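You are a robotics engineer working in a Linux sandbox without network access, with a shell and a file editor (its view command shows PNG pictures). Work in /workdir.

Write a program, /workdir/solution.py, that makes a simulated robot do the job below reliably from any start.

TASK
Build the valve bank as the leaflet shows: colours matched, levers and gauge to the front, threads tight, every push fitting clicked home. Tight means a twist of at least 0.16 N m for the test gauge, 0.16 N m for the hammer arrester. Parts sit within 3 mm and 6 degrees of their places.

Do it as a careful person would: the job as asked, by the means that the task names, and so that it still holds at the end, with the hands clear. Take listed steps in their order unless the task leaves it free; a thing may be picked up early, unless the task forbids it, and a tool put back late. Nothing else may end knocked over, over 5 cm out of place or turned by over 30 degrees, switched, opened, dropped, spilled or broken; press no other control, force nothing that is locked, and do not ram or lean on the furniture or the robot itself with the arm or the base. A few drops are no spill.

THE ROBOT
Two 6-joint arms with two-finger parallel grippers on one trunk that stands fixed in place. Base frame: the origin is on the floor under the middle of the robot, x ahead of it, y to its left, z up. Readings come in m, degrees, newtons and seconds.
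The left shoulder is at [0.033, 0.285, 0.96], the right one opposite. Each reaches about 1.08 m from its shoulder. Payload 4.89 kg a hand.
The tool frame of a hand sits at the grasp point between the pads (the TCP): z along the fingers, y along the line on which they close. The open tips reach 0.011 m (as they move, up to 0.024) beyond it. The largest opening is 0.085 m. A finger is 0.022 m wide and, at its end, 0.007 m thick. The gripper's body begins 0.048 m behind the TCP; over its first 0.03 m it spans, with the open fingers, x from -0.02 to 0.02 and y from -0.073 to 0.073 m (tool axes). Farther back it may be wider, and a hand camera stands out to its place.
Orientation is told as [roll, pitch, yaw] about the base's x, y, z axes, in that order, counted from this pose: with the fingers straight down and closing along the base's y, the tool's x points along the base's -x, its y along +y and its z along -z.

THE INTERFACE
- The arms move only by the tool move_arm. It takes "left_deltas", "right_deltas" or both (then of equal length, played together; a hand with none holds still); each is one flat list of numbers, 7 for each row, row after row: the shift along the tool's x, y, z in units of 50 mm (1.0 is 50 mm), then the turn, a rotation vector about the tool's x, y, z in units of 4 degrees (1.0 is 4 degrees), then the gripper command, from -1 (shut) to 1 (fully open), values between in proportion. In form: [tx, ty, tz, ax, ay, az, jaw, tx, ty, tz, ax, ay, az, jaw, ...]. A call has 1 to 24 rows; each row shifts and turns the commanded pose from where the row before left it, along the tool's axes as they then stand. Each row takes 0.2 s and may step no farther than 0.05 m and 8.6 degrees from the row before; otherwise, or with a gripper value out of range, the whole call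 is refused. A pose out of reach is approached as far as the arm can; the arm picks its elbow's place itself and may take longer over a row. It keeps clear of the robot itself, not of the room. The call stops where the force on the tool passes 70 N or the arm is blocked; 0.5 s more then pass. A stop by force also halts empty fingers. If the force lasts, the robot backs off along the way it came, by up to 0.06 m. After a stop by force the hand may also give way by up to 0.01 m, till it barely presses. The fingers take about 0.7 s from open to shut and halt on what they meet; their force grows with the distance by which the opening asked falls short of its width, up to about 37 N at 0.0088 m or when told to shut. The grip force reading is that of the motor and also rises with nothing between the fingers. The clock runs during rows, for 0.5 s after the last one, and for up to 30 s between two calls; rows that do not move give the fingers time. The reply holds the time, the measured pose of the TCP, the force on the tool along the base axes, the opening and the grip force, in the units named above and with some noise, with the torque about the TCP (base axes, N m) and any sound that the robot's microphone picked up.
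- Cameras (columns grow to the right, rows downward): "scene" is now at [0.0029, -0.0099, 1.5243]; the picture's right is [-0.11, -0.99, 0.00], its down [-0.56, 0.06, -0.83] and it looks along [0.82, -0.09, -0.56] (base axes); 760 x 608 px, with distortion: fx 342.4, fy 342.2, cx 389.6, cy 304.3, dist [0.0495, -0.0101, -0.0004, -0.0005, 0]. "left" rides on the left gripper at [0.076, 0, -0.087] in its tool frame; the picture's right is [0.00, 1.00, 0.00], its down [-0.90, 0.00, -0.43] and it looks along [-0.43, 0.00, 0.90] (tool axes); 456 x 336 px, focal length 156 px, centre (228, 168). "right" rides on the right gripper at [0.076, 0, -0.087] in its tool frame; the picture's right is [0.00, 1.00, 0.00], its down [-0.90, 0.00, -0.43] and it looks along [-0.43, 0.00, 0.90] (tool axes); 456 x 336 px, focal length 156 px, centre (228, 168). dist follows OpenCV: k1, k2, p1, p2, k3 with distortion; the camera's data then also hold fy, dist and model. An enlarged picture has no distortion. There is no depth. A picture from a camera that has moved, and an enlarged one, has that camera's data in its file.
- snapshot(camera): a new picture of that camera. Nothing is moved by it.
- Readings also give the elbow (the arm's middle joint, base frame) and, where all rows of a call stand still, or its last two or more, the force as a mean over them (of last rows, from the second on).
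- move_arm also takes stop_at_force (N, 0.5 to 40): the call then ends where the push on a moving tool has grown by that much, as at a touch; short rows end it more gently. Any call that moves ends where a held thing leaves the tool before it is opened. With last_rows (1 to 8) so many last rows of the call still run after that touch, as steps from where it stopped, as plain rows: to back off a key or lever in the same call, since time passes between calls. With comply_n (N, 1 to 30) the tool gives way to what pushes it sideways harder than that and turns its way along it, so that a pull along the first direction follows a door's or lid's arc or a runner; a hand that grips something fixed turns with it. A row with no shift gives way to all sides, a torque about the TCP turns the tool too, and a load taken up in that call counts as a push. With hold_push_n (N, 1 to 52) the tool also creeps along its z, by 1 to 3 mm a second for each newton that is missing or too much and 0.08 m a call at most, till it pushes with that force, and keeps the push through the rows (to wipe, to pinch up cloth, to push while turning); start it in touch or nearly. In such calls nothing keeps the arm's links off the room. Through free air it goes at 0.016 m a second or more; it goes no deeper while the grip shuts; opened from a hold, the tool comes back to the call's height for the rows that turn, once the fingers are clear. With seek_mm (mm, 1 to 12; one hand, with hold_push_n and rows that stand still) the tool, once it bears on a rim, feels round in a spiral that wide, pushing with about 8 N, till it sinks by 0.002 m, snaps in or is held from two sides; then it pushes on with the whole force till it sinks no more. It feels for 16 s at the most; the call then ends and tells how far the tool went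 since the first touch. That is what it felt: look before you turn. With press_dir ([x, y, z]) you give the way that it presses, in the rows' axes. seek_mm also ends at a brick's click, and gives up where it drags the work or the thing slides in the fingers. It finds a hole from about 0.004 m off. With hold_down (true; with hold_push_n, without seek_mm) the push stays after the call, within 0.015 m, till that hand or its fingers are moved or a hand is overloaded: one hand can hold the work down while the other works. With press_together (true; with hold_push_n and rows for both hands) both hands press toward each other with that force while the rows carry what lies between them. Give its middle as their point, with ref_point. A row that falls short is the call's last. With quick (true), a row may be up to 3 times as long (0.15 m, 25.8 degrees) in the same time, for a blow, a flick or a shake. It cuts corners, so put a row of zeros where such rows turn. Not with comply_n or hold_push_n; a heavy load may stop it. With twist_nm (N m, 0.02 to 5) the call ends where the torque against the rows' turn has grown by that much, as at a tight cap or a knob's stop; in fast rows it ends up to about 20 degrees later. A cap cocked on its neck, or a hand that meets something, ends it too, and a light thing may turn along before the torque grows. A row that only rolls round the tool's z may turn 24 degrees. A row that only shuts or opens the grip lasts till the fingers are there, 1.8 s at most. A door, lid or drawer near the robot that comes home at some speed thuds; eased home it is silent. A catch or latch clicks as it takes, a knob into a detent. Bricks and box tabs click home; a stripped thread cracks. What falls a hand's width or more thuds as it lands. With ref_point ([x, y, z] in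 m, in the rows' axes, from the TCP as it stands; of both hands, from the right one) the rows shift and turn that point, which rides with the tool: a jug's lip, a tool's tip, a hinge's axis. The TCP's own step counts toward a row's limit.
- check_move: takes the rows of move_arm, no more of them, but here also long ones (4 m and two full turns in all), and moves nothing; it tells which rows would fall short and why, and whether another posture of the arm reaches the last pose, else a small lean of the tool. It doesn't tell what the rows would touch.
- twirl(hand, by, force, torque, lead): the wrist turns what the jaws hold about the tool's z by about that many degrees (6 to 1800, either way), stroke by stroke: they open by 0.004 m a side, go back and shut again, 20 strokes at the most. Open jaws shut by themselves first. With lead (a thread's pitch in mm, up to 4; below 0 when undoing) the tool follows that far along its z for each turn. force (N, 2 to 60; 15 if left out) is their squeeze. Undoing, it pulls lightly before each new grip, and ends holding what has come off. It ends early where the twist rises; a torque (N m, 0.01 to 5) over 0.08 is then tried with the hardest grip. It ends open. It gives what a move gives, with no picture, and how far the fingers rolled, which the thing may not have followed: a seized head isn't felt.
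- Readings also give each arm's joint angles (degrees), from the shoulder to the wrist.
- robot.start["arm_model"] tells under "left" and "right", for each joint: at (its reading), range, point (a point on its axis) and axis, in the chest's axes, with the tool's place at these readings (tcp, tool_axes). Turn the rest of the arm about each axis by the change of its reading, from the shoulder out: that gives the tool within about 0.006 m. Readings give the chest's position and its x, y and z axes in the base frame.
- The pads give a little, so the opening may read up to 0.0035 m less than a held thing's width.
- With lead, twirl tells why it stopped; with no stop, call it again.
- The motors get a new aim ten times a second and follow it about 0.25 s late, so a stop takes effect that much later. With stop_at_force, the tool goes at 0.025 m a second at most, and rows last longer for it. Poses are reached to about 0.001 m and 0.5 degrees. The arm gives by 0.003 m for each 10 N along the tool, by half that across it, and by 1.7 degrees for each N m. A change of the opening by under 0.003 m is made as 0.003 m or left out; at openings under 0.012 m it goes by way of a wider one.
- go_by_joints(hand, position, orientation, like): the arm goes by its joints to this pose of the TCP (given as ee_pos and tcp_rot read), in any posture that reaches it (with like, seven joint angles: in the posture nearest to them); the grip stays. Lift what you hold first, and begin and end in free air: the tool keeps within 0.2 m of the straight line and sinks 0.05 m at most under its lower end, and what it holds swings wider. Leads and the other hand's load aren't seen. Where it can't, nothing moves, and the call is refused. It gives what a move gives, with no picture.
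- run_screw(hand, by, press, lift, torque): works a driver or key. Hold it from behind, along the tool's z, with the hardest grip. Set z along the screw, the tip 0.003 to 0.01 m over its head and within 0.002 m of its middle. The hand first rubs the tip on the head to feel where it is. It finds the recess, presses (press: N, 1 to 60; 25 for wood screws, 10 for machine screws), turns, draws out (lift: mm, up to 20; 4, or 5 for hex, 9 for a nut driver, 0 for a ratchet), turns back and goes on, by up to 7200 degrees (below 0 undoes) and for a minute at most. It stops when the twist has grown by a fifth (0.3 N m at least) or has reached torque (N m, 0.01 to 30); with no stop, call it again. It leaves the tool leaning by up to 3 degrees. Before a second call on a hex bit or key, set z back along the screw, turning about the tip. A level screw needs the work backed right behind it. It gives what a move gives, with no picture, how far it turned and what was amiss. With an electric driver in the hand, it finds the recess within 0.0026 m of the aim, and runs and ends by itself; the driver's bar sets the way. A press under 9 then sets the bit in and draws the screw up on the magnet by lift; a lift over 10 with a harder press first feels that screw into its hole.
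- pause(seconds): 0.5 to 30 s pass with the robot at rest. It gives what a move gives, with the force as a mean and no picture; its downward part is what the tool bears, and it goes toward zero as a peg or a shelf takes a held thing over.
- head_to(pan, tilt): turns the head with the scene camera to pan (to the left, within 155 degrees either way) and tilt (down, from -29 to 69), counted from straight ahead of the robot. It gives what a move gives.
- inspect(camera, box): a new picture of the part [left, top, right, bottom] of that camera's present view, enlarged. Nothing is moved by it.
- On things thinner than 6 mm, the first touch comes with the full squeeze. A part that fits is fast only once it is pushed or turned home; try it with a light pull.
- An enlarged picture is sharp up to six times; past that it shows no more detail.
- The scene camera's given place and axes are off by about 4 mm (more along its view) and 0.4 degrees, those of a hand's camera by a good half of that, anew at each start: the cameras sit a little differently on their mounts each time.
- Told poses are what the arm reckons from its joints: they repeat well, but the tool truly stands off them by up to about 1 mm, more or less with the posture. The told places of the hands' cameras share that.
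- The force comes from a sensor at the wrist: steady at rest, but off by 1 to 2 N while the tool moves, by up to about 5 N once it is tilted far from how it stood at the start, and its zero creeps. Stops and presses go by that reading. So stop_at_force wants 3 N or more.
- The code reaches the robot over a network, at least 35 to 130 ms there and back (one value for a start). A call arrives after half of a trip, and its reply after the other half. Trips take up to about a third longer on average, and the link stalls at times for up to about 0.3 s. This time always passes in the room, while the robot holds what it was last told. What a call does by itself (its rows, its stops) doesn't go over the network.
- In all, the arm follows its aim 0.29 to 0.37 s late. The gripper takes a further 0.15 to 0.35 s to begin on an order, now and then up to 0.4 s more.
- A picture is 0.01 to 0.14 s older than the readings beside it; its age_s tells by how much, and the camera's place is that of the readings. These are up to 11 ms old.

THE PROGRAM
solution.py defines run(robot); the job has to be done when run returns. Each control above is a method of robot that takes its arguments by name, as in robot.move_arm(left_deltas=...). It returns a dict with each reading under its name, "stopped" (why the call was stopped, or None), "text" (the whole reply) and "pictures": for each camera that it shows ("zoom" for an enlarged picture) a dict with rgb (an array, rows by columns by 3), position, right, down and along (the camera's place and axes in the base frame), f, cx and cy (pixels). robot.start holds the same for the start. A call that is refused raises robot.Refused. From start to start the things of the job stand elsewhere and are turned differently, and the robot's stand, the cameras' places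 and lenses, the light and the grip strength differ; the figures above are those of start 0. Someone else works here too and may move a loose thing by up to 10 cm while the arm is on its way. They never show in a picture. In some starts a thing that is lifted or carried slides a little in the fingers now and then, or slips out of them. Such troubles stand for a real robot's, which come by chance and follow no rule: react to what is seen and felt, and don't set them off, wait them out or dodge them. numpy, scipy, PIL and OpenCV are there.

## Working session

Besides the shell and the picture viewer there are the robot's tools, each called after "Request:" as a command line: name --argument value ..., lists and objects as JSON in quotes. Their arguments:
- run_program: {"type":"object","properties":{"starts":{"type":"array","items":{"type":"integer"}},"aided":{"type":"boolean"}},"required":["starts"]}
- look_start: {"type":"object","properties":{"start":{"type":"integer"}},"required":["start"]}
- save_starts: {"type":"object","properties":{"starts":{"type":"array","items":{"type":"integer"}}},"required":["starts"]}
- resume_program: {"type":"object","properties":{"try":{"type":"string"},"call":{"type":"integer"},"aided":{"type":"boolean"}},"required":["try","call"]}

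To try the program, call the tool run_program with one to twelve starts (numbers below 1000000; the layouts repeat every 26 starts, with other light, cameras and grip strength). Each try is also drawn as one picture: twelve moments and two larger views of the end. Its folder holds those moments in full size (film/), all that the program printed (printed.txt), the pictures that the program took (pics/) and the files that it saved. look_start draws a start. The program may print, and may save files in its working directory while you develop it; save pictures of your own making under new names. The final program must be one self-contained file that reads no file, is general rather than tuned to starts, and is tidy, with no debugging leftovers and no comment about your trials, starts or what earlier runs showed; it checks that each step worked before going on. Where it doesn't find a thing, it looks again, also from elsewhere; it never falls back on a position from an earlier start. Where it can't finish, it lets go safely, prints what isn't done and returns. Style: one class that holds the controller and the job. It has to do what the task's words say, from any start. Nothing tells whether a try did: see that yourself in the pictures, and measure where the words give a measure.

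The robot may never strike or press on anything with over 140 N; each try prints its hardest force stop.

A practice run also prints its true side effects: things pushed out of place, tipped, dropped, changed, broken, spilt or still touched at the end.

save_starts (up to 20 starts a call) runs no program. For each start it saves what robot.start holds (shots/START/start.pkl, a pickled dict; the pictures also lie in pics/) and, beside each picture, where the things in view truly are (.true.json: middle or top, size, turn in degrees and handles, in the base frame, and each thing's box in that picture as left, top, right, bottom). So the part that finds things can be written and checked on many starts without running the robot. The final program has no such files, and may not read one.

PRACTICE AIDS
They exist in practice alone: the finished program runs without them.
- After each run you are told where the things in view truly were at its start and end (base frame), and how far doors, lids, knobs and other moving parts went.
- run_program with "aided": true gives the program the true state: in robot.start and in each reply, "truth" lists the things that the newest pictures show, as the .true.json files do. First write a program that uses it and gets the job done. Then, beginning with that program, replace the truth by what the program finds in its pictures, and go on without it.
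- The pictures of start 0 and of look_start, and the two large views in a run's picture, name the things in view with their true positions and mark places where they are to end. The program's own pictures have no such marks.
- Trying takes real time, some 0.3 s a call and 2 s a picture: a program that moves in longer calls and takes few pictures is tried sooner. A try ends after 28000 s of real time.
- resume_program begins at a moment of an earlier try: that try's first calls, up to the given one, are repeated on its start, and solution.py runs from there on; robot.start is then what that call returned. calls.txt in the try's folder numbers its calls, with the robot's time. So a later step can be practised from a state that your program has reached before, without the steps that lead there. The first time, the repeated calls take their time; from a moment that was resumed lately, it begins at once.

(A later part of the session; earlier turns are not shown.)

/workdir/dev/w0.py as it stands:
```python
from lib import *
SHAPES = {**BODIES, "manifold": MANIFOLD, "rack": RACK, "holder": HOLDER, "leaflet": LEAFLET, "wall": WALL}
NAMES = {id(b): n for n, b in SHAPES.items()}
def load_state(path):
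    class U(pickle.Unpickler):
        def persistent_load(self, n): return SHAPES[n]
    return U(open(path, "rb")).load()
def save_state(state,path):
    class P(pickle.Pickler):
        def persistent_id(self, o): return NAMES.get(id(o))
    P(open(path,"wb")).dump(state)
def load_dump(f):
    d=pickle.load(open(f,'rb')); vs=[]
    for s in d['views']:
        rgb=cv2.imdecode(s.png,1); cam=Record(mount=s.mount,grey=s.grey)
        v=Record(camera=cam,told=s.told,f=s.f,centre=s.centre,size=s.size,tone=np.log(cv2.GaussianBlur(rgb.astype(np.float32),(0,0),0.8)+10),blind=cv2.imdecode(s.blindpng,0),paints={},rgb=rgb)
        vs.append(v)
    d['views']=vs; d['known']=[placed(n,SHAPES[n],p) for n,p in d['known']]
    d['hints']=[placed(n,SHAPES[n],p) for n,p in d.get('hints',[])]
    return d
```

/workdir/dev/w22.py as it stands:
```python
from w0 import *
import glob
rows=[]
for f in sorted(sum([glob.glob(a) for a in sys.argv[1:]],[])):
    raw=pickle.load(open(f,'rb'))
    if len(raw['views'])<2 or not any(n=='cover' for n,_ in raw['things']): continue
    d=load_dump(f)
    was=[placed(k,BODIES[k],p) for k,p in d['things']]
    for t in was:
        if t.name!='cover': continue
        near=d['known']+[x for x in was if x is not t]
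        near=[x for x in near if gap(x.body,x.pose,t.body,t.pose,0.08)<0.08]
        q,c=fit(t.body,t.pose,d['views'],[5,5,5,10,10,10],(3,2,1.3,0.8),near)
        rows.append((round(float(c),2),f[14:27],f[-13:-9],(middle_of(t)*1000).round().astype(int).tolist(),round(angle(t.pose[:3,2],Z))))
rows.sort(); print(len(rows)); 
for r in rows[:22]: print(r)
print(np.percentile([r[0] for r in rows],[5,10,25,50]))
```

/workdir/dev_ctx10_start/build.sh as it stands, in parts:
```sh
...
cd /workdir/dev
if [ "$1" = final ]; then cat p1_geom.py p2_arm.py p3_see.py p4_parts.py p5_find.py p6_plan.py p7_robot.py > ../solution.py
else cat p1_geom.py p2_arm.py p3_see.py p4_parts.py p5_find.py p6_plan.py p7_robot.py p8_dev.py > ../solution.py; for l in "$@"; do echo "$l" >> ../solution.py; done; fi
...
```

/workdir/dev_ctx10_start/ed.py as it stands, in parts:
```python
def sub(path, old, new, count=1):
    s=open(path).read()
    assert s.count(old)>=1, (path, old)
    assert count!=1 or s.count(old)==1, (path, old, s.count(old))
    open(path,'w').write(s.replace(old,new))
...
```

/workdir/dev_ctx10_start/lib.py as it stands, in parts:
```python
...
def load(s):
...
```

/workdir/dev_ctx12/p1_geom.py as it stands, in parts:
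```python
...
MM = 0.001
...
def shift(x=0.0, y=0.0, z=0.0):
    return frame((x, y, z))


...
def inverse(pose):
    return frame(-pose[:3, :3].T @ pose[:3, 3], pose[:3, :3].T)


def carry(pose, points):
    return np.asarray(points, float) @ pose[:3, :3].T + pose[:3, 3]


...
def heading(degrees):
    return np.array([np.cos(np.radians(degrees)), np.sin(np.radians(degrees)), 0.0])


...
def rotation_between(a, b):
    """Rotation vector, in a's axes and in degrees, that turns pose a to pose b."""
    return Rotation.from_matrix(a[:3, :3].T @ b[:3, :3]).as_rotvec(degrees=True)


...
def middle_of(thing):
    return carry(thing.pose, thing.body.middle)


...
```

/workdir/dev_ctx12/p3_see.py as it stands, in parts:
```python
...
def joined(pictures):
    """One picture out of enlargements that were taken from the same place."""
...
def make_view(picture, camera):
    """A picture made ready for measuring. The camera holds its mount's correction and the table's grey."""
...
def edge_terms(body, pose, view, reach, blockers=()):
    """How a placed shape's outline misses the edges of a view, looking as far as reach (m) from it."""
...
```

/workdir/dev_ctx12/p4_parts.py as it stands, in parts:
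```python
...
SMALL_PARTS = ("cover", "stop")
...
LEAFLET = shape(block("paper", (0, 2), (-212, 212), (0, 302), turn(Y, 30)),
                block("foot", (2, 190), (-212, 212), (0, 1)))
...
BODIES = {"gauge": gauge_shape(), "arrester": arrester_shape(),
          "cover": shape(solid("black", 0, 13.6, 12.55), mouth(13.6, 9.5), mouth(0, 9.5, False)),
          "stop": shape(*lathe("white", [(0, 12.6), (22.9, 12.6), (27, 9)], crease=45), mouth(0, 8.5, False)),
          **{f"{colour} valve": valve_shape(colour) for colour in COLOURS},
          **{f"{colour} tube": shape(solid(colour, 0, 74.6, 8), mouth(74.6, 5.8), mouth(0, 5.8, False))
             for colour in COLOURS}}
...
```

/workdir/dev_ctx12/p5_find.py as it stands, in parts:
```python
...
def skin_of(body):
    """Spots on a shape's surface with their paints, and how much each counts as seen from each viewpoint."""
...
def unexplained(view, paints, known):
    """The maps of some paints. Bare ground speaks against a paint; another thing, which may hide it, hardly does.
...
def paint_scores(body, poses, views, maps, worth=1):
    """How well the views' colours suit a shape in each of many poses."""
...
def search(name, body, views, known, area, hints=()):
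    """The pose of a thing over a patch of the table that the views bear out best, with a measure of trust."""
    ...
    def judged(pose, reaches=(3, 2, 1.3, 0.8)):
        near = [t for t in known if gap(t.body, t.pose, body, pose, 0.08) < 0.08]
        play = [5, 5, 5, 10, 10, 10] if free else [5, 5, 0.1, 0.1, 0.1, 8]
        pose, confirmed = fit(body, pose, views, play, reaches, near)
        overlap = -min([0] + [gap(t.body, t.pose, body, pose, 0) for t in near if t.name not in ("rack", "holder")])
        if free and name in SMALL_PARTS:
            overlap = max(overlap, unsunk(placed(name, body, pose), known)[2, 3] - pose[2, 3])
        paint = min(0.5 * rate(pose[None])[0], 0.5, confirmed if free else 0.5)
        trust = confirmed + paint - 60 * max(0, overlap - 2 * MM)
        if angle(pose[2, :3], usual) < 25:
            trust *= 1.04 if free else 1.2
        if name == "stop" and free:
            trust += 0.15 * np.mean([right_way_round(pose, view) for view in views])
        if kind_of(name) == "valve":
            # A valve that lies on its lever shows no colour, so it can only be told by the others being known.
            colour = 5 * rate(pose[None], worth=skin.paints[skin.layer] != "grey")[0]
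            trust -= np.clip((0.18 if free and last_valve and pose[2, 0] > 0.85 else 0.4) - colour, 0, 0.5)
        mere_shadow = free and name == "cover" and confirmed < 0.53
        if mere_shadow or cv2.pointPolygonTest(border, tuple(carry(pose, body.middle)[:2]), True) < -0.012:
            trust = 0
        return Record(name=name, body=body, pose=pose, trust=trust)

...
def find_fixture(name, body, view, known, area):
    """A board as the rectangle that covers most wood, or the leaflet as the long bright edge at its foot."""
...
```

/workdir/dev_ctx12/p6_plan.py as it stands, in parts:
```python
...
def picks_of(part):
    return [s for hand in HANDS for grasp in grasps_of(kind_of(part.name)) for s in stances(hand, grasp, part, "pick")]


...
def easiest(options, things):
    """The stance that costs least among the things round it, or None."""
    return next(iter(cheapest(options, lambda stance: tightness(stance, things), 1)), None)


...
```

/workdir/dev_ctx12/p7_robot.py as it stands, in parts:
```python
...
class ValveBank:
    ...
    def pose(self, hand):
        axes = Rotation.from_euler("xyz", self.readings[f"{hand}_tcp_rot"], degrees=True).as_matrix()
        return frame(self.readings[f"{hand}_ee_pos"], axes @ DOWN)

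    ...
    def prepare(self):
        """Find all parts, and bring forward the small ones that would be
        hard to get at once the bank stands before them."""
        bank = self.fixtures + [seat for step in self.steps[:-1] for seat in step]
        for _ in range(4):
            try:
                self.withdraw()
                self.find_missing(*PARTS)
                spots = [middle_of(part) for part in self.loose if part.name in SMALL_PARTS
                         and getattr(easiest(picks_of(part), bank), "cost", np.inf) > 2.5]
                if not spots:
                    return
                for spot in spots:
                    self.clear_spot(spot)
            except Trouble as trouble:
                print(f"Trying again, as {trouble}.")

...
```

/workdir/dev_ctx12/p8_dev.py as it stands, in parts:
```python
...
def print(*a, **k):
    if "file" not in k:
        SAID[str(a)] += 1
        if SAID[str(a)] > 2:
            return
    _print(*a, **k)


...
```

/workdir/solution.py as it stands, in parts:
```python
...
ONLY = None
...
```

```bash
cd /workdir/dev && cat > w28.py <<'E'
from w0 import *
import glob
fs=[f for f in sorted(glob.glob('/workdir/runs/061_start226/dbg/*_find.pkl')) if len((r:=pickle.load(open(f,'rb')))['views'])>1 and np.linalg.norm(r['area'].mean(0)[:2]-[1.04,0.15])<0.03]
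body=BODIES['cover']; skin=skin_of(body); rng=np.random.default_rng(int(sys.argv[1]))
for f in fs[:3]:
    d=load_dump(f); leaf=[t for t in d['known'] if t.name=='leaflet'][0]; base=leaf.pose
    area=np.array([[1.03,0.15,0.74]+0.06*heading(a) for a in range(0,360,45)])
    for k in range(7):
        e=rng.normal(size=2)*[2.5,5]; leaf.pose=base@shift(e[0]*MM,e[1]*MM)
        b=search('cover',body,d['views'],d['known'],area)
        if b and b.trust>0.6:
            maps=[unexplained(v,skin.paints,d['known']) for v in d['views']]
            n=lambda bl:[len(t.miss) if (t:=edge_terms(body,b.pose,v,MM,bl)) else 0 for v in d['views']]
            print(f[-13:-9],e.round(1),round(b.trust,2),middle_of(b),'paint',paint_scores(body,b.pose[None],d['views'],maps).round(2),'seen',n([leaf]),'of',n([]),flush=True)
print(len(fs))
E
(./py w28.py 0 > /tmp/a0.txt 2>&1 & ./py w28.py 1 > /tmp/a1.txt 2>&1; wait); cat /tmp/a0.txt /tmp/a1.txt | cut -c1-200
```

```text
3
3
```

```bash
cd /workdir/dev && cat > w29.py <<'E'
from w0 import *
import glob,json
R='/workdir/runs/060_start226/pics/'
def pic(n):
    c=json.load(open(f'{R}{n:03d}_zoom.json')); c={k:(np.array(v) if isinstance(v,list) else v) for k,v in c.items()}
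    c['rgb']=cv2.imread(f'{R}{n:03d}_zoom.png')[...,::-1].copy(); return c
fs=sorted(glob.glob('/workdir/runs/061_start226/dbg/*_find.pkl'))
head=load_dump(fs[0])['views'][0].camera
d=[d for f in fs[1:4] if np.linalg.norm((d:=load_dump(f))['area'].mean(0)[:2]-[1.04,0.15])<0.03][0]
scenes=sorted(int(f.split('/')[-1].split('_')[0]) for f in glob.glob(R+'*_scene.png')); s=max(x for x in scenes if x<737)
ov=make_view(joined([pic(s+i) for i in (1,2,3,4)]),head)
site=d['known'][0].pose
top=carry(site,np.clip([9*heading(a) for a in range(0,360,45)],(-0.19,-0.59,0),(0.42,0.59,0)))
leaf=[t for t in d['known'] if t.name=='leaflet'][0]
new=find_fixture('leaflet',LEAFLET,ov,[t for t in d['known'] if t is not leaf and t.name not in('stop',)],top)
print(s,leaf.pose[:3,3],new.pose[:3,3],rotation_between(leaf.pose,new.pose)); leaf.pose=new.pose
body=BODIES['cover']; skin=skin_of(body); keep=[]
for pair in ((732,734),(737,739),(741,743),(747,749)):
    try: views=[make_view(pic(n),d['views'][0].camera) for n in pair]
    except Exception as e: print(pair,'-'); continue
    for v,n in zip(views,pair): v.rgb=pic(n)['rgb']
    area=np.array([[1.04,0.15,0.74]+0.07*heading(a) for a in range(0,360,45)])
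    b=search('cover',body,views,d['known'],area)
    maps=[unexplained(v,skin.paints,d['known']) for v in views]
    n=lambda bl:[len(t.miss) if (t:=edge_terms(body,b.pose,v,MM,bl)) else 0 for v in views]
    print(pair,round(b.trust,2),middle_of(b),'paint',paint_scores(body,b.pose[None],views,maps).round(2),'seen',n([leaf]),'of',n([]),flush=True)
print(sorted(int(f.split('/')[-1].split('_')[0]) for f in glob.glob(R+'7[2-5]?_zoom.png')))
E
./py w29.py 2>&1 | cut -c1-220
```

```text
645 [ 1.0444 -0.041   0.74  ] [ 1.0444 -0.0411  0.74  ] [0.0002 0.0003 0.0043]
(732, 734) -
(737, 739) 0 [1.028  0.1548 0.7504] paint [0.51] seen [138, 140] of [138, 140]
(741, 743) 0 [1.0256 0.1456 0.754 ] paint [0.37] seen [138, 140] of [138, 140]
(747, 749) 0.77 [1.0268 0.151  0.7561] paint [0.45] seen [86, 140] of [86, 140]
[727, 728, 731, 733, 735, 737, 739, 741, 743, 745, 747, 749, 752, 754, 756, 758]
```

```bash
cd /workdir/dev && python3 - <<'E'
s=open('w22.py').read()
s=s.replace("        rows.append((round(float(c),2),","        maps=[unexplained(v,skin_of(t.body).paints,d['known']+[x for x in was if x is not t and x.name!='cover']) for v in d['views']]; pr=paint_scores(t.body,q[None],d['views'],maps)[0]\n        if '027_start116' in f: continue\n        rows.append((round(float(c+min(0.5*pr,0.5,c)),2),round(float(c),2),round(float(pr),2),").replace('rows[:22]','rows[:8]')
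s+="\nprint(sorted(r[2] for r in rows)[:8])\n"
open('w30.py','w').write(s)
E
./py w30.py '/workdir/runs/0[2345][0-9]_start*/dbg/*_find.pkl'
```

```text
449
(0.67, 0.65, 0.02, '034_start128/', '0115', [784, -376, 750], 14)
(0.76, 0.5, 0.51, '050_start193/', '0035', [710, 394, 762], 101)
(1.03, 0.65, 0.76, '027_start114/', '0482', [682, -358, 747], 1)
(1.06, 0.7, 0.73, '047_start172/', '0754', [1009, 15, 753], 90)
(1.06, 0.7, 0.74, '047_start172/', '0744', [1009, 15, 752], 90)
(1.06, 0.72, 0.69, '047_start172/', '0749', [1009, 15, 753], 90)
(1.08, 0.66, 0.84, '047_start172/', '0690', [917, 23, 753], 91)
(1.1, 0.7, 0.79, '047_start172/', '0769', [1009, 15, 753], 90)
[1.21 1.26 1.31 1.36]
[0.02, 0.5, 0.5, 0.51, 0.52, 0.69, 0.72, 0.73]
```

```bash
cd /workdir/dev && sed -n '/^def set_downs/,/^def [a-r]/p' p6_plan.py | head -14; cat > e6.py <<'E'
from ed import *
sub('p5_find.py','''        mere_shadow = free and name == "cover" and confirmed < 0.53
        if mere_shadow or cv2.pointPolygonTest(''','''        if name == "cover" and free:
            trust -= 0.17 if confirmed > 0.53 else 0.4  # a mere shadow is black, too
        if cv2.pointPolygonTest(''')
sub('p7_robot.py','''        """Find all parts, and bring forward the small ones that would be
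        hard to get at once the bank stands before them."""
        bank = self.fixtures + [seat for step in self.steps[:-1] for seat in step]
''','''        """Find all parts, and move the small ones that stand on the brink of the table
        or would be hard to get at once the bank stands before them."""
        bank = self.fixtures + [seat for step in self.steps[:-1] for seat in step]

        def badly_placed(part):
            on_brink = carry(inverse(self.site), middle_of(part))[0] < -0.165
            return on_brink or getattr(easiest(picks_of(part), bank), "cost", np.inf) > 2.5

''')
sub('p7_robot.py','''                spots = [middle_of(part) for part in self.loose if part.name in SMALL_PARTS
                         and getattr(easiest(picks_of(part), bank), "cost", np.inf) > 2.5]
''','''                spots = [middle_of(part) for part in self.loose if part.name in SMALL_PARTS and badly_placed(part)]
''')
E
python3 e6.py && ./build.sh final && ./py w29.py 2>&1 | cut -c1-120 | sed -n 3,5p; ./py w6.py '/workdir/runs/047_start172/dbg/07[45]4_find.pkl' | cut -c1-200; ./py w6.py '/workdir/runs/027_start114/dbg/0482_find.pkl' | cut -c1-260; ./py w6.py '/workdir/runs/050_start193/dbg/0047_find.pkl' | cut -c1-200
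```

```text
def set_downs(hand, part, site, things):
    """The stances in which a held part comes to rest on the freest spots in front of the manifold."""
    spots = carry(site, [(x, y, 0) for x in (-0.14, -0.12) for y in np.arange(-0.45, 0.45, 0.03)])
    free = np.min([clearance(t.body, carry(inverse(t.pose), spots + 0.01 * Z)) for t in things], axis=0)
    costs = 60 * np.maximum(0, 0.07 - free) + 4 * abs(spots[:, 1] - 0.08 * SIDE[hand])
    rests, options = resting_poses(part.name), []
    if part.name in PORTS:  # these can't stand on their stems; if need be they are let go nearly flat
        rests = [(turn(Y, tilt) @ turn(Z, roll), range(0, 360, 15)) for tilt in (90, 58) for roll in range(0, 360, 180)]
    for spot, (rank, (rest, headings)) in itertools.product(np.argsort(costs)[:3], enumerate(rests)):
        centred = frame(-carry(rest, part.body.middle)) @ rest
        poses = np.array([frame(spots[spot]) @ turn(Z, h) @ centred for h in headings])
        for pose in grounded(part.body, poses, [], 0):
            for stance in stances(hand, part.grasp, placed(part.name, part.body, pose), "pick"):
                stance.cost += costs[spot] + 3 * rank + 2 * pose[0, 2]
2081 ../solution.py
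(737, 739) 0.37 [1.027  0.1552 0.7557] paint [0.49] seen [140, 138] of [140, 138]
(741, 743) 0.25 [1.0241 0.1414 0.7581] paint [0.35] seen [138, 140] of [138, 140]
(747, 749) 0.6 [1.0268 0.151  0.7561] paint [0.45] seen [86, 140] of [86, 140]
0744 [1.01 0.  ] was [('cover', [1009, 15, 752])] now [('cover', [1009, 15, 752], 90, 0.9)] 2
0754 [1.01 0.02] was [('cover', [1009, 15, 753])] now [('cover', [1009, 15, 753], 90, 0.94)] 0
0482 [ 0.7  -0.42] was [('cover', [694, -419, 747]), ('cover', [682, -358, 747])] now [('cover', [694, -419, 747], 1, 1.02), ('cover', [682, -358, 747], 1, 0.93)] 1
0047 [0.72 0.49] was [('green tube', [757, 397, 792])] now [('green tube', [757, 397, 792], 0, 1.01)] 14
```

```bash
cd /workdir && awk 'length>120' solution.py | wc -l; grep -c "DEV ONLY" solution.py; cp solution.py dev/solution_062.py; md5sum solution.py; cp dev/p[1-8]_*.py dev_ctx12/
```

```text
0
0
73f80641c4c11f004f5fc733d645842b  solution.py
```

Request:
run_program --starts '[252,229,230,231,232,233,234,235,236,237,238,239]'

```text
start 252: the program ran to its end; ended at 1280 s after 707 calls; force stops 0; side effects: none; picture: runs/062_start252/film.png
truly, at the start (base frame, m): collet cover middle [0.639, -0.451, 0.747], turned 111.0 degrees; collet cover middle [0.898, -0.237, 0.747], turned -153.0 degrees; collet cover middle [0.988, -0.038, 0.747], turned 22.0 degrees; collet cover middle [0.683, -0.224, 0.747], turned -175.0 degrees; red handled valve middle [0.871, 0.287, 0.782], turned -104.0 degrees; red line tube middle [0.833, 0.4, 0.791], turned -104.0 degrees; end stop middle [0.931, -0.473, 0.753], turned -50.0 degrees; blue handled valve middle [0.735, 0.322, 0.782], turned -104.0 degrees; blue line tube middle [0.969, 0.365, 0.791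], turned -104.0 degrees; end stop middle [0.677, -0.115, 0.753], turned 100.0 degrees; green handled valve middle [0.939, 0.27, 0.782], turned -104.0 degrees; green line tube middle [0.765, 0.417, 0.791], turned -104.0 degrees; end stop middle [0.762, -0.531, 0.753], turned 133.0 degrees; yellow handled valve middle [0.803, 0.304, 0.782], turned -104.0 degrees; yellow line tube middle [0.901, 0.383, 0.791], turned -104.0 degrees; end stop middle [0.749, -0.447, 0.753], turned 177.0 degrees
truly, at the end (base frame, m): collet cover middle [0.821, -0.04, 0.857], turned 139.0 degrees; collet cover middle [0.82, 0.02, 0.857], turned -109.0 degrees; collet cover middle [0.821, -0.1, 0.857], turned -74.0 degrees; collet cover middle [0.821, 0.08, 0.857], turned -170.0 degrees; red handled valve middle [0.815, 0.08, 0.822], turned -90.0 degrees; red line tube middle [0.82, 0.08, 0.87], turned -134.0 degrees; end stop middle [0.821, 0.02, 0.903], turned -29.0 degrees; blue handled valve middle [0.815, 0.02, 0.822], turned -91.0 degrees; blue line tube middle [0.82, 0.02, 0.87], turned -123.0 degrees; end stop middle [0.821, -0.04, 0.903], turned 100.0 degrees; green handled valve middle [0.815, -0.04, 0.822], turned -90.0 degrees; green line tube middle [0.821, -0.04, 0.87], turned -136.0 degrees; end stop middle [0.821, -0.1, 0.903], turned 168.0 degrees; yellow handled valve middle [0.815, -0.1, 0.822], turned -90.0 degrees; yellow line tube middle [0.821, -0.1, 0.87], turned -147.0 degrees; end stop middle [0.821, 0.08, 0.903], turned -145.0 degrees
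The valve bank is built.

start 229: the program ran to its end; ended at 1342 s after 764 calls; force stops 0; side effects: none; picture: runs/062_start229/film.png
truly, at the start (base frame, m): collet cover middle [0.936, -0.369, 0.747], turned -33.0 degrees; collet cover middle [0.857, -0.507, 0.747], turned -42.0 degrees; collet cover middle [0.648, -0.337, 0.747], turned 156.0 degrees; collet cover middle [0.921, -0.218, 0.747], turned -30.0 degrees; red handled valve middle [0.84, 0.313, 0.782], turned -99.0 degrees; red line tube middle [0.791, 0.422, 0.791], turned -99.0 degrees; end stop middle [0.746, -0.369, 0.753], turned -64.0 degrees; blue handled valve middle [0.644, 0.368, 0.752], turned 145.0 degrees; blue line tube middle [0.93, 0.401, 0.791], turned -99.0 degrees; end stop middle [0.711, -0.123, 0.753], turned -6.0 degrees; green handled valve middle [0.909, 0.303, 0.782], turned -99.0 degrees; green line tube middle [0.722, 0.432, 0.791], turned -99.0 degrees; end stop middle [1.001, -0.363, 0.753], turned 138.0 degrees; yellow handled valve middle [0.771, 0.324, 0.782], turned -99.0 degrees; yellow line tube middle [0.86, 0.411, 0.791], turned -99.0 degrees; end stop middle [0.702, -0.261, 0.753], turned 74.0 degrees
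truly, at the end (base frame, m): collet cover middle [0.82, -0.04, 0.857], turned 14.0 degrees; collet cover middle [0.82, 0.08, 0.857], turned 24.0 degrees; collet cover middle [0.821, -0.1, 0.857], turned -154.0 degrees; collet cover middle [0.821, 0.019, 0.857], turned 16.0 degrees; red handled valve middle [0.815, 0.08, 0.822], turned -90.0 degrees; red line tube middle [0.82, 0.08, 0.87], turned -120.0 degrees; end stop middle [0.82, 0.08, 0.903], turned -18.0 degrees; blue handled valve middle [0.815, 0.02, 0.822], turned -90.0 degrees; blue line tube middle [0.82, 0.02, 0.87], turned -118.0 degrees; end stop middle [0.82, -0.1, 0.903], turned -9.0 degrees; green handled valve middle [0.815, -0.04, 0.822], turned -90.0 degrees; green line tube middle [0.82, -0.04, 0.87], turned -142.0 degrees; end stop middle [0.82, -0.04, 0.903], turned 158.0 degrees; yellow handled valve middle [0.815, -0.1, 0.822], turned -90.0 degrees; yellow line tube middle [0.82, -0.1, 0.87], turned -136.0 degrees; end stop middle [0.82, 0.02, 0.903], turned -170.0 degrees
Trying again, as the blue valve slipped out of the fingers.
Trying again, as the yellow tube slipped out of the fingers.
Trying again, as the stop slipped out of the fingers.
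The valve bank is built.

start 230: the program ran to its end; ended at 1360 s after 691 calls; force stops 0; side effects: none; picture: runs/062_start230/film.png
truly, at the start (base frame, m): collet cover middle [0.698, -0.257, 0.747], turned 121.0 degrees; collet cover middle [0.9, -0.046, 0.747], turned -114.0 degrees; collet cover middle [0.704, 0.117, 0.747], turned -44.0 degrees; collet cover middle [0.825, -0.244, 0.747], turned -38.0 degrees; red handled valve middle [0.877, 0.416, 0.766], turned 164.0 degrees; red line tube middle [0.809, 0.487, 0.791], turned -70.0 degrees; end stop middle [0.731, -0.165, 0.753], turned 92.0 degrees; blue handled valve middle [0.743, 0.372, 0.766], turned 5.0 degrees; blue line tube middle [0.941, 0.535, 0.791], turned -70.0 degrees; end stop middle [0.788, -0.442, 0.753], turned 176.0 degrees; green handled valve middle [0.97, 0.439, 0.782], turned -70.0 degrees; green line tube middle [0.744, 0.463, 0.791], turned -70.0 degrees; end stop middle [0.698, -0.046, 0.753], turned 127.0 degrees; yellow handled valve middle [0.839, 0.391, 0.782], turned -70.0 degrees; yellow line tube middle [0.875, 0.511, 0.791], turned -70.0 degrees; end stop middle [0.715, -0.401, 0.753], turned 96.0 degrees
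truly, at the end (base frame, m): collet cover middle [0.82, 0.12, 0.857], turned 116.0 degrees; collet cover middle [0.821, 0.06, 0.857], turned -122.0 degrees; collet cover middle [0.821, 0.18, 0.857], turned -52.0 degrees; collet cover middle [0.821, 0.0, 0.857], turned -8.0 degrees; red handled valve middle [0.815, 0.18, 0.822], turned -90.0 degrees; red line tube middle [0.82, 0.18, 0.87], turned -95.0 degrees; end stop middle [0.82, 0.0, 0.903], turned 104.0 degrees; blue handled valve middle [0.815, 0.12, 0.822], turned -90.0 degrees; blue line tube middle [0.82, 0.12, 0.869], turned -106.0 degrees; end stop middle [0.82, 0.18, 0.903], turned -140.0 degrees; green handled valve middle [0.815, 0.06, 0.822], turned -90.0 degrees; green line tube middle [0.82, 0.06, 0.87], turned -98.0 degrees; end stop middle [0.82, 0.12, 0.903], turned 133.0 degrees; yellow handled valve middle [0.815, 0.0, 0.822], turned -90.0 degrees; yellow line tube middle [0.82, 0.0, 0.87], turned -102.0 degrees; end stop middle [0.82, 0.06, 0.903], turned 134.0 degrees
The valve bank is built.

start 231: the program ran to its end; ended at 1309 s after 697 calls; force stops 0; side effects: none; picture: runs/062_start231/film.png
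truly, at the start (base frame, m): collet cover middle [0.895, -0.158, 0.747], turned -180.0 degrees; collet cover middle [0.849, -0.539, 0.747], turned 51.0 degrees; collet cover middle [0.748, -0.497, 0.747], turned -145.0 degrees; collet cover middle [0.896, -0.013, 0.747], turned -143.0 degrees; red handled valve middle [0.848, 0.279, 0.767], turned -102.0 degrees; red line tube middle [0.813, 0.364, 0.791], turned -103.0 degrees; end stop middle [0.698, -0.151, 0.753], turned -129.0 degrees; blue handled valve middle [0.748, 0.304, 0.766], turned 21.0 degrees; blue line tube middle [0.949, 0.332, 0.791], turned -103.0 degrees; end stop middle [0.832, -0.588, 0.753], turned -102.0 degrees; green handled valve middle [0.921, 0.236, 0.782], turned -103.0 degrees; green line tube middle [0.745, 0.381, 0.791], turned -103.0 degrees; end stop middle [0.684, -0.263, 0.753], turned 83.0 degrees; yellow handled valve middle [0.785, 0.268, 0.782], turned -103.0 degrees; yellow line tube middle [0.881, 0.348, 0.791], turned -103.0 degrees; end stop middle [0.754, -0.55, 0.753], turned 33.0 degrees
truly, at the end (base frame, m): collet cover middle [0.82, -0.15, 0.857], turned -66.0 degrees; collet cover middle [0.821, 0.03, 0.857], turned 70.0 degrees; collet cover middle [0.82, -0.031, 0.857], turned -80.0 degrees; collet cover middle [0.82, -0.091, 0.857], turned -58.0 degrees; red handled valve middle [0.815, 0.03, 0.822], turned -90.0 degrees; red line tube middle [0.82, 0.03, 0.87], turned -118.0 degrees; end stop middle [0.82, -0.03, 0.903], turned -128.0 degrees; blue handled valve middle [0.815, -0.03, 0.822], turned -90.0 degrees; blue line tube middle [0.82, -0.03, 0.87], turned -121.0 degrees; end stop middle [0.82, -0.091, 0.903], turned -63.0 degrees; green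 handled valve middle [0.815, -0.09, 0.822], turned -91.0 degrees; green line tube middle [0.82, -0.09, 0.87], turned -147.0 degrees; end stop middle [0.82, 0.03, 0.903], turned 94.0 degrees; yellow handled valve middle [0.815, -0.15, 0.822], turned -90.0 degrees; yellow line tube middle [0.82, -0.15, 0.87], turned -134.0 degrees; end stop middle [0.82, -0.15, 0.903], turned 65.0 degrees
Trying again, as the yellow tube landed on the rim of its seat.
The valve bank is built.

start 232: the program ran to its end; ended at 1278 s after 658 calls; force stops 0; side effects: none; picture: runs/062_start232/film.png
truly, at the start (base frame, m): collet cover middle [0.673, -0.372, 0.747], turned 179.0 degrees; collet cover middle [0.782, -0.377, 0.747], turned -96.0 degrees; collet cover middle [0.955, -0.019, 0.747], turned 100.0 degrees; collet cover middle [0.888, -0.069, 0.747], turned 3.0 degrees; red handled valve middle [0.848, 0.299, 0.782], turned -101.0 degrees; red line tube middle [0.803, 0.409, 0.791], turned -101.0 degrees; end stop middle [0.766, -0.472, 0.753], turned 134.0 degrees; blue handled valve middle [0.657, 0.321, 0.759], turned -154.0 degrees; blue line tube middle [0.941, 0.383, 0.791], turned -101.0 degrees; end stop middle [0.719, -0.126, 0.753], turned -75.0 degrees; green handled valve middle [0.917, 0.286, 0.782], turned -101.0 degrees; green line tube middle [0.734, 0.422, 0.791], turned -101.0 degrees; end stop middle [0.703, -0.299, 0.753], turned 145.0 degrees; yellow handled valve middle [0.78, 0.312, 0.782], turned -101.0 degrees; yellow line tube middle [0.872, 0.396, 0.791], turned -101.0 degrees; end stop middle [1.021, -0.224, 0.753], turned 76.0 degrees
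truly, at the end (base frame, m): collet cover middle [0.82, 0.02, 0.857], turned -122.0 degrees; collet cover middle [0.82, -0.1, 0.857], turned -49.0 degrees; collet cover middle [0.819, 0.08, 0.857], turned 127.0 degrees; collet cover middle [0.819, -0.04, 0.857], turned -127.0 degrees; red handled valve middle [0.815, 0.08, 0.822], turned -90.0 degrees; red line tube middle [0.82, 0.08, 0.87], turned -130.0 degrees; end stop middle [0.82, 0.02, 0.903], turned 169.0 degrees; blue handled valve middle [0.815, 0.02, 0.822], turned -90.0 degrees; blue line tube middle [0.82, 0.02, 0.87], turned -126.0 degrees; end stop middle [0.82, -0.04, 0.903], turned -78.0 degrees; green handled valve middle [0.815, -0.04, 0.822], turned -90.0 degrees; green line tube middle [0.82, -0.04, 0.87], turned -147.0 degrees; end stop middle [0.82, 0.08, 0.903], turned 175.0 degrees; yellow handled valve middle [0.815, -0.1, 0.822], turned -90.0 degrees; yellow line tube middle [0.82, -0.1, 0.87], turned -144.0 degrees; end stop middle [0.82, -0.1, 0.903], turned 81.0 degrees
Trying again, as the gauge is no longer where it was.
The valve bank is built.

start 233: the program ran to its end; ended at 1168 s after 642 calls; force stops 0; side effects: none; picture: runs/062_start233/film.png
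truly, at the start (base frame, m): collet cover middle [0.936, -0.231, 0.747], turned 165.0 degrees; collet cover middle [0.707, -0.101, 0.747], turned 10.0 degrees; collet cover middle [0.735, -0.189, 0.747], turned 50.0 degrees; collet cover middle [0.741, 0.005, 0.747], turned -84.0 degrees; red handled valve middle [0.908, 0.333, 0.782], turned -71.0 degrees; red line tube middle [0.814, 0.406, 0.791], turned -71.0 degrees; end stop middle [0.852, -0.404, 0.753], turned -41.0 degrees; blue handled valve middle [0.766, 0.32, 0.766], turned 93.0 degrees; blue line tube middle [0.946, 0.452, 0.791], turned -71.0 degrees; end stop middle [0.744, -0.485, 0.753], turned -2.0 degrees; green handled valve middle [0.974, 0.356, 0.782], turned -71.0 degrees; green line tube middle [0.748, 0.383, 0.791], turned -71.0 degrees; end stop middle [0.939, -0.137, 0.753], turned 106.0 degrees; yellow handled valve middle [0.842, 0.31, 0.782], turned -71.0 degrees; yellow line tube middle [0.88, 0.429, 0.791], turned -71.0 degrees; end stop middle [0.717, -0.432, 0.753], turned -162.0 degrees
truly, at the end (base frame, m): collet cover middle [0.871, -0.1, 0.857], turned -168.0 degrees; collet cover middle [0.87, 0.08, 0.857], turned 4.0 degrees; collet cover middle [0.871, -0.04, 0.857], turned 81.0 degrees; collet cover middle [0.87, 0.02, 0.857], turned -100.0 degrees; red handled valve middle [0.865, 0.08, 0.822], turned -91.0 degrees; red line tube middle [0.87, 0.08, 0.87], turned -101.0 degrees; end stop middle [0.87, 0.02, 0.903], turned -11.0 degrees; blue handled valve middle [0.865, 0.02, 0.822], turned -90.0 degrees; blue line tube middle [0.87, 0.02, 0.87], turned -90.0 degrees; end stop middle [0.87, -0.1, 0.903], turned 23.0 degrees; green handled valve middle [0.865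, -0.04, 0.822], turned -90.0 degrees; green line tube middle [0.87, -0.04, 0.87], turned -106.0 degrees; end stop middle [0.87, -0.04, 0.903], turned 42.0 degrees; yellow handled valve middle [0.865, -0.1, 0.822], turned -90.0 degrees; yellow line tube middle [0.87, -0.1, 0.87], turned -115.0 degrees; end stop middle [0.87, 0.08, 0.903], turned -124.0 degrees
The valve bank is built.

start 234: the program ran to its end; ended at 1294 s after 711 calls; force stops 0; side effects: none; picture: runs/062_start234/film.png
truly, at the start (base frame, m): collet cover middle [0.951, -0.226, 0.747], turned 158.0 degrees; collet cover middle [0.825, -0.53, 0.747], turned -129.0 degrees; collet cover middle [0.72, -0.158, 0.747], turned -2.0 degrees; collet cover middle [0.962, -0.3, 0.747], turned 127.0 degrees; red handled valve middle [0.799, 0.338, 0.766], turned 131.0 degrees; red line tube middle [0.758, 0.422, 0.791], turned -92.0 degrees; end stop middle [0.755, -0.287, 0.753], turned -24.0 degrees; blue handled valve middle [0.68, 0.324, 0.782], turned -92.0 degrees; blue line tube middle [0.898, 0.418, 0.791], turned -92.0 degrees; end stop middle [0.657, -0.342, 0.753], turned -104.0 degrees; green handled valve middle [0.89, 0.318, 0.782], turned -92.0 degrees; green line tube middle [0.688, 0.424, 0.791], turned -92.0 degrees; end stop middle [0.703, -0.076, 0.753], turned 7.0 degrees; yellow handled valve middle [0.75, 0.322, 0.782], turned -92.0 degrees; yellow line tube middle [0.828, 0.42, 0.791], turned -92.0 degrees; end stop middle [0.751, -0.219, 0.753], turned -35.0 degrees
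truly, at the end (base frame, m): collet cover middle [0.82, -0.04, 0.857], turned -162.0 degrees; collet cover middle [0.819, 0.02, 0.857], turned -68.0 degrees; collet cover middle [0.82, 0.08, 0.857], turned 6.0 degrees; collet cover middle [0.819, -0.1, 0.857], turned 158.0 degrees; red handled valve middle [0.815, 0.08, 0.822], turned -90.0 degrees; red line tube middle [0.82, 0.08, 0.87], turned -115.0 degrees; end stop middle [0.82, 0.02, 0.903], turned -1.0 degrees; blue handled valve middle [0.815, 0.02, 0.822], turned -90.0 degrees; blue line tube middle [0.82, 0.02, 0.87], turned -122.0 degrees; end stop middle [0.82, 0.08, 0.903], turned -67.0 degrees; green handled valve middle [0.815, -0.04, 0.822], turned -90.0 degrees; green line tube middle [0.82, -0.04, 0.87], turned -139.0 degrees; end stop middle [0.82, -0.04, 0.903], turned 7.0 degrees; yellow handled valve middle [0.815, -0.1, 0.822], turned -90.0 degrees; yellow line tube middle [0.82, -0.1, 0.87], turned -137.0 degrees; end stop middle [0.82, -0.1, 0.903], turned -57.0 degrees
Trying again, as the stop slipped out of the fingers.
The valve bank is built.

start 235: the program ran to its end; ended at 1224 s after 661 calls; force stops 0; side effects: none; picture: runs/062_start235/film.png
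truly, at the start (base frame, m): collet cover middle [0.701, -0.078, 0.747], turned -138.0 degrees; collet cover middle [0.682, -0.417, 0.747], turned -148.0 degrees; collet cover middle [0.682, -0.364, 0.747], turned 66.0 degrees; collet cover middle [0.783, -0.519, 0.747], turned 31.0 degrees; red handled valve middle [0.838, 0.302, 0.782], turned -87.0 degrees; red line tube middle [0.768, 0.398, 0.791], turned -87.0 degrees; end stop middle [0.789, -0.296, 0.753], turned 30.0 degrees; blue handled valve middle [0.633, 0.308, 0.752], turned 79.0 degrees; end stop middle [0.734, -0.287, 0.753], turned -139.0 degrees; green handled valve middle [0.901, 0.335, 0.766], turned 100.0 degrees; green line tube middle [0.698, 0.393, 0.791], turned -87.0 degrees; end stop middle [0.775, -0.38, 0.753], turned -7.0 degrees; yellow handled valve middle [0.768, 0.297, 0.782], turned -87.0 degrees; yellow line tube middle [0.837, 0.402, 0.791], turned -87.0 degrees; end stop middle [0.721, -0.171, 0.753], turned -117.0 degrees; test gauge middle [0.95, -0.271, 0.756], turned -3.0 degrees
truly, at the end (base frame, m): collet cover middle [0.82, 0.081, 0.857], turned -139.0 degrees; collet cover middle [0.82, 0.02, 0.857], turned -68.0 degrees; collet cover middle [0.82, -0.101, 0.857], turned 107.0 degrees; collet cover middle [0.82, -0.04, 0.857], turned 90.0 degrees; red handled valve middle [0.815, 0.08, 0.822], turned -90.0 degrees; red line tube middle [0.82, 0.08, 0.87], turned -111.0 degrees; end stop middle [0.82, -0.1, 0.903], turned 51.0 degrees; blue handled valve middle [0.815, 0.02, 0.822], turned -90.0 degrees; blue line tube middle [0.82, 0.02, 0.87], turned -107.0 degrees; end stop middle [0.82, 0.02, 0.903], turned -117.0 degrees; green handled valve middle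 [0.815, -0.04, 0.822], turned -90.0 degrees; green line tube middle [0.821, -0.04, 0.869], turned -117.0 degrees; end stop middle [0.82, 0.08, 0.903], turned 35.0 degrees; yellow handled valve middle [0.815, -0.1, 0.822], turned -90.0 degrees; yellow line tube middle [0.82, -0.1, 0.87], turned -130.0 degrees; end stop middle [0.821, -0.04, 0.903], turned -106.0 degrees
The valve bank is built.

start 236: the program ran to its end; ended at 1155 s after 641 calls; force stops 0; side effects: none; picture: runs/062_start236/film.png
truly, at the start (base frame, m): collet cover middle [0.705, -0.173, 0.747], turned -89.0 degrees; collet cover middle [0.772, -0.394, 0.747], turned -29.0 degrees; collet cover middle [0.75, -0.261, 0.747], turned -43.0 degrees; collet cover middle [0.748, -0.189, 0.747], turned -172.0 degrees; red handled valve middle [0.888, 0.421, 0.782], turned -82.0 degrees; red line tube middle [0.809, 0.511, 0.791], turned -82.0 degrees; end stop middle [0.924, -0.135, 0.753], turned -125.0 degrees; blue handled valve middle [0.749, 0.401, 0.782], turned -82.0 degrees; blue line tube middle [0.948, 0.531, 0.791], turned -82.0 degrees; end stop middle [0.964, -0.187, 0.753], turned 28.0 degrees; green handled valve middle [0.957, 0.432, 0.782], turned -82.0 degrees; green line tube middle [0.74, 0.501, 0.791], turned -82.0 degrees; end stop middle [0.942, 0.041, 0.753], turned -100.0 degrees; yellow handled valve middle [0.818, 0.411, 0.782], turned -82.0 degrees; yellow line tube middle [0.878, 0.521, 0.791], turned -82.0 degrees; end stop middle [0.708, -0.452, 0.753], turned -36.0 degrees
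truly, at the end (base frame, m): collet cover middle [0.821, 0.0, 0.857], turned -74.0 degrees; collet cover middle [0.82, 0.06, 0.857], turned 30.0 degrees; collet cover middle [0.821, 0.18, 0.857], turned -23.0 degrees; collet cover middle [0.82, 0.12, 0.857], turned 176.0 degrees; red handled valve middle [0.815, 0.18, 0.822], turned -90.0 degrees; red line tube middle [0.82, 0.18, 0.87], turned -121.0 degrees; end stop middle [0.82, 0.12, 0.903], turned -103.0 degrees; blue handled valve middle [0.815, 0.12, 0.822], turned -90.0 degrees; blue line tube middle [0.82, 0.12, 0.87], turned -107.0 degrees; end stop middle [0.82, 0.0, 0.903], turned 41.0 degrees; green handled valve middle [0.815, 0.06, 0.822], turned -91.0 degrees; green line tube middle [0.82, 0.059, 0.87], turned -109.0 degrees; end stop middle [0.82, 0.059, 0.903], turned -64.0 degrees; yellow handled valve middle [0.815, 0.0, 0.822], turned -90.0 degrees; yellow line tube middle [0.82, 0.0, 0.87], turned -110.0 degrees; end stop middle [0.82, 0.18, 0.903], turned 5.0 degrees
Trying again, as the stop is no longer where it was.
The valve bank is built.

start 237: the program ran to its end; ended at 1265 s after 682 calls; force stops 0; side effects: none; picture: runs/062_start237/film.png
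truly, at the start (base frame, m): collet cover middle [0.88, -0.602, 0.747], turned -18.0 degrees; collet cover middle [0.923, -0.146, 0.747], turned 125.0 degrees; collet cover middle [0.66, -0.531, 0.747], turned -174.0 degrees; collet cover middle [0.65, -0.271, 0.747], turned -120.0 degrees; red handled valve middle [0.936, 0.177, 0.782], turned -91.0 degrees; red line tube middle [0.873, 0.279, 0.791], turned -91.0 degrees; end stop middle [1.003, -0.407, 0.753], turned 158.0 degrees; blue handled valve middle [0.743, 0.159, 0.759], turned -148.0 degrees; blue line tube middle [1.013, 0.276, 0.791], turned -91.0 degrees; end stop middle [0.704, -0.599, 0.753], turned 20.0 degrees; green handled valve middle [0.986, 0.155, 0.766], turned -159.0 degrees; green line tube middle [0.803, 0.28, 0.791], turned -91.0 degrees; end stop middle [0.941, -0.589, 0.753], turned -110.0 degrees; yellow handled valve middle [0.866, 0.179, 0.782], turned -91.0 degrees; yellow line tube middle [0.943, 0.277, 0.791], turned -91.0 degrees; end stop middle [0.863, -0.382, 0.753], turned 91.0 degrees
truly, at the end (base frame, m): collet cover middle [0.82, -0.081, 0.857], turned 40.0 degrees; collet cover middle [0.82, -0.02, 0.857], turned 110.0 degrees; collet cover middle [0.82, -0.141, 0.857], turned -116.0 degrees; collet cover middle [0.82, -0.2, 0.857], turned -142.0 degrees; red handled valve middle [0.815, -0.02, 0.822], turned -90.0 degrees; red line tube middle [0.82, -0.02, 0.87], turned -112.0 degrees; end stop middle [0.82, -0.08, 0.903], turned 180.0 degrees; blue handled valve middle [0.815, -0.08, 0.822], turned -90.0 degrees; blue line tube middle [0.82, -0.08, 0.87], turned -117.0 degrees; end stop middle [0.82, -0.02, 0.903], turned 68.0 degrees; green handled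 valve middle [0.815, -0.14, 0.822], turned -90.0 degrees; green line tube middle [0.82, -0.14, 0.87], turned -126.0 degrees; end stop middle [0.82, -0.2, 0.903], turned -85.0 degrees; yellow handled valve middle [0.815, -0.2, 0.822], turned -90.0 degrees; yellow line tube middle [0.82, -0.2, 0.87], turned -120.0 degrees; end stop middle [0.82, -0.14, 0.903], turned 116.0 degrees
The valve bank is built.

start 238: the program ran to its end; ended at 1345 s after 712 calls; force stops 0; side effects: none; picture: runs/062_start238/film.png
truly, at the start (base frame, m): collet cover middle [0.716, -0.275, 0.747], turned -46.0 degrees; collet cover middle [0.764, -0.625, 0.747], turned 51.0 degrees; collet cover middle [0.651, -0.485, 0.747], turned -167.0 degrees; collet cover middle [0.667, -0.067, 0.747], turned 28.0 degrees; red handled valve middle [0.937, 0.202, 0.782], turned -87.0 degrees; red line tube middle [0.867, 0.299, 0.791], turned -87.0 degrees; end stop middle [0.957, -0.163, 0.753], turned 163.0 degrees; blue handled valve middle [0.768, 0.203, 0.766], turned 148.0 degrees; blue line tube middle [1.007, 0.306, 0.791], turned -87.0 degrees; end stop middle [0.931, -0.5, 0.753], turned -138.0 degrees; green handled valve middle [1.007, 0.206, 0.782], turned -87.0 degrees; green line tube middle [0.798, 0.296, 0.791], turned -87.0 degrees; end stop middle [0.752, -0.37, 0.753], turned 164.0 degrees; yellow handled valve middle [0.867, 0.199, 0.782], turned -87.0 degrees; yellow line tube middle [0.937, 0.302, 0.791], turned -87.0 degrees; end stop middle [0.756, -0.5, 0.753], turned -47.0 degrees
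truly, at the end (base frame, m): collet cover middle [0.82, -0.14, 0.857], turned -13.0 degrees; collet cover middle [0.82, -0.021, 0.857], turned 148.0 degrees; collet cover middle [0.82, -0.2, 0.857], turned -111.0 degrees; collet cover middle [0.82, -0.08, 0.857], turned -30.0 degrees; red handled valve middle [0.815, -0.02, 0.822], turned -90.0 degrees; red line tube middle [0.82, -0.02, 0.87], turned -97.0 degrees; end stop middle [0.82, -0.2, 0.903], turned 148.0 degrees; blue handled valve middle [0.815, -0.08, 0.822], turned -90.0 degrees; blue line tube middle [0.82, -0.08, 0.87], turned -111.0 degrees; end stop middle [0.82, -0.14, 0.903], turned -105.0 degrees; green handled valve middle [0.815, -0.14, 0.822], turned -90.0 degrees; green line tube middle [0.82, -0.14, 0.87], turned -138.0 degrees; end stop middle [0.82, -0.08, 0.903], turned -174.0 degrees; yellow handled valve middle [0.815, -0.2, 0.822], turned -90.0 degrees; yellow line tube middle [0.82, -0.2, 0.87], turned -114.0 degrees; end stop middle [0.82, -0.02, 0.903], turned -23.0 degrees
Trying again, as the gauge slipped out of the fingers.
The valve bank is built.

start 239: the program ran to its end; ended at 1240 s after 691 calls; force stops 0; side effects: none; picture: runs/062_start239/film.png
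truly, at the start (base frame, m): collet cover middle [0.718, -0.315, 0.747], turned 50.0 degrees; collet cover middle [0.727, 0.088, 0.747], turned -103.0 degrees; collet cover middle [0.91, -0.306, 0.747], turned 83.0 degrees; collet cover middle [0.666, -0.134, 0.747], turned -40.0 degrees; red handled valve middle [0.846, 0.359, 0.782], turned -102.0 degrees; red line tube middle [0.803, 0.47, 0.791], turned -102.0 degrees; end stop middle [0.896, -0.094, 0.753], turned -163.0 degrees; blue handled valve middle [0.664, 0.404, 0.755], turned 175.0 degrees; blue line tube middle [0.941, 0.441, 0.791], turned -102.0 degrees; end stop middle [0.747, -0.384, 0.753], turned 160.0 degrees; green handled valve middle [0.915, 0.345, 0.782], turned -102.0 degrees; green line tube middle [0.735, 0.484, 0.791], turned -102.0 degrees; end stop middle [0.68, -0.208, 0.753], turned -67.0 degrees; yellow handled valve middle [0.778, 0.373, 0.782], turned -102.0 degrees; yellow line tube middle [0.872, 0.456, 0.791], turned -102.0 degrees; end stop middle [0.73, -0.26, 0.753], turned 108.0 degrees
truly, at the end (base frame, m): collet cover middle [0.821, 0.01, 0.857], turned 97.0 degrees; collet cover middle [0.82, 0.129, 0.857], turned -112.0 degrees; collet cover middle [0.821, -0.05, 0.857], turned 112.0 degrees; collet cover middle [0.82, 0.07, 0.857], turned -33.0 degrees; red handled valve middle [0.815, 0.13, 0.822], turned -89.0 degrees; red line tube middle [0.82, 0.13, 0.87], turned -124.0 degrees; end stop middle [0.821, 0.01, 0.903], turned 151.0 degrees; blue handled valve middle [0.815, 0.07, 0.822], turned -91.0 degrees; blue line tube middle [0.82, 0.07, 0.87], turned -131.0 degrees; end stop middle [0.82, 0.13, 0.903], turned -156.0 degrees; green handled valve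 middle [0.815, 0.01, 0.822], turned -90.0 degrees; green line tube middle [0.821, 0.01, 0.87], turned -127.0 degrees; end stop middle [0.82, 0.07, 0.903], turned -50.0 degrees; yellow handled valve middle [0.815, -0.05, 0.822], turned -90.0 degrees; yellow line tube middle [0.82, -0.05, 0.87], turned -137.0 degrees; end stop middle [0.82, -0.05, 0.903], turned 119.0 degrees
Trying again, as the cover slipped out of the fingers.
The valve bank is built.
```

```bash
cd /workdir && md5sum solution.py dev/solution_062.py runs/062_start239/solution.py && python3 dev/ends.py 062 252:-0.01 229:-0.01 230:0.09 231:-0.06 232:-0.01 233:-0.01:0.87 234:-0.01 235:-0.01 236:0.09 237:-0.11 238:-0.11 239:0.04 && python3 - <<'E'
import ast,re,cv2
im=cv2.imread('/workdir/pics/m.png'); cv2.imwrite('/workdir/pics/m.png',cv2.resize(im,None,fx=0.8,fy=0.8,interpolation=cv2.INTER_AREA))
s=open('/workdir/solution.py').read(); t=ast.parse(s)
names=[n.name for n in ast.walk(t) if isinstance(n,(ast.FunctionDef,ast.ClassDef))]
print('unused:',[n for n in names if len(re.findall(r'\b'+n+r'\b',s))<2 and n not in('run','__init__')])
print('classes:',[n.name for n in t.body if isinstance(n,ast.ClassDef)])
print('imports:',[l for l in s.splitlines() if re.match(r'(import|from) ',l)])
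print('file use / truth:',re.findall(r'\bopen\(|pickle|imread|imwrite|np\.load|truth',s),'longest line',max(map(len,s.splitlines())))
E
cat runs/062_start*/printed.txt | sort | uniq -c
```

```text
73f80641c4c11f004f5fc733d645842b  solution.py
73f80641c4c11f004f5fc733d645842b  dev/solution_062.py
73f80641c4c11f004f5fc733d645842b  runs/062_start239/solution.py
unused: []
classes: ['Trouble', 'Slip', 'Defeat', 'ValveBank']
imports: ['import contextlib', 'import functools', 'import heapq', 'import itertools', 'from collections import Counter', 'from types import SimpleNamespace as Record', 'import cv2', 'import numpy as np', 'from scipy.spatial.transform import Rotation']
file use / truth: [] longest line 120
     12 The valve bank is built.
      1 Trying again, as the blue valve slipped out of the fingers.
      1 Trying again, as the cover slipped out of the fingers.
      1 Trying again, as the gauge is no longer where it was.
      1 Trying again, as the gauge slipped out of the fingers.
      1 Trying again, as the stop is no longer where it was.
      2 Trying again, as the stop slipped out of the fingers.
      1 Trying again, as the yellow tube landed on the rim of its seat.
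      1 Trying again, as the yellow tube slipped out of the fingers.
```

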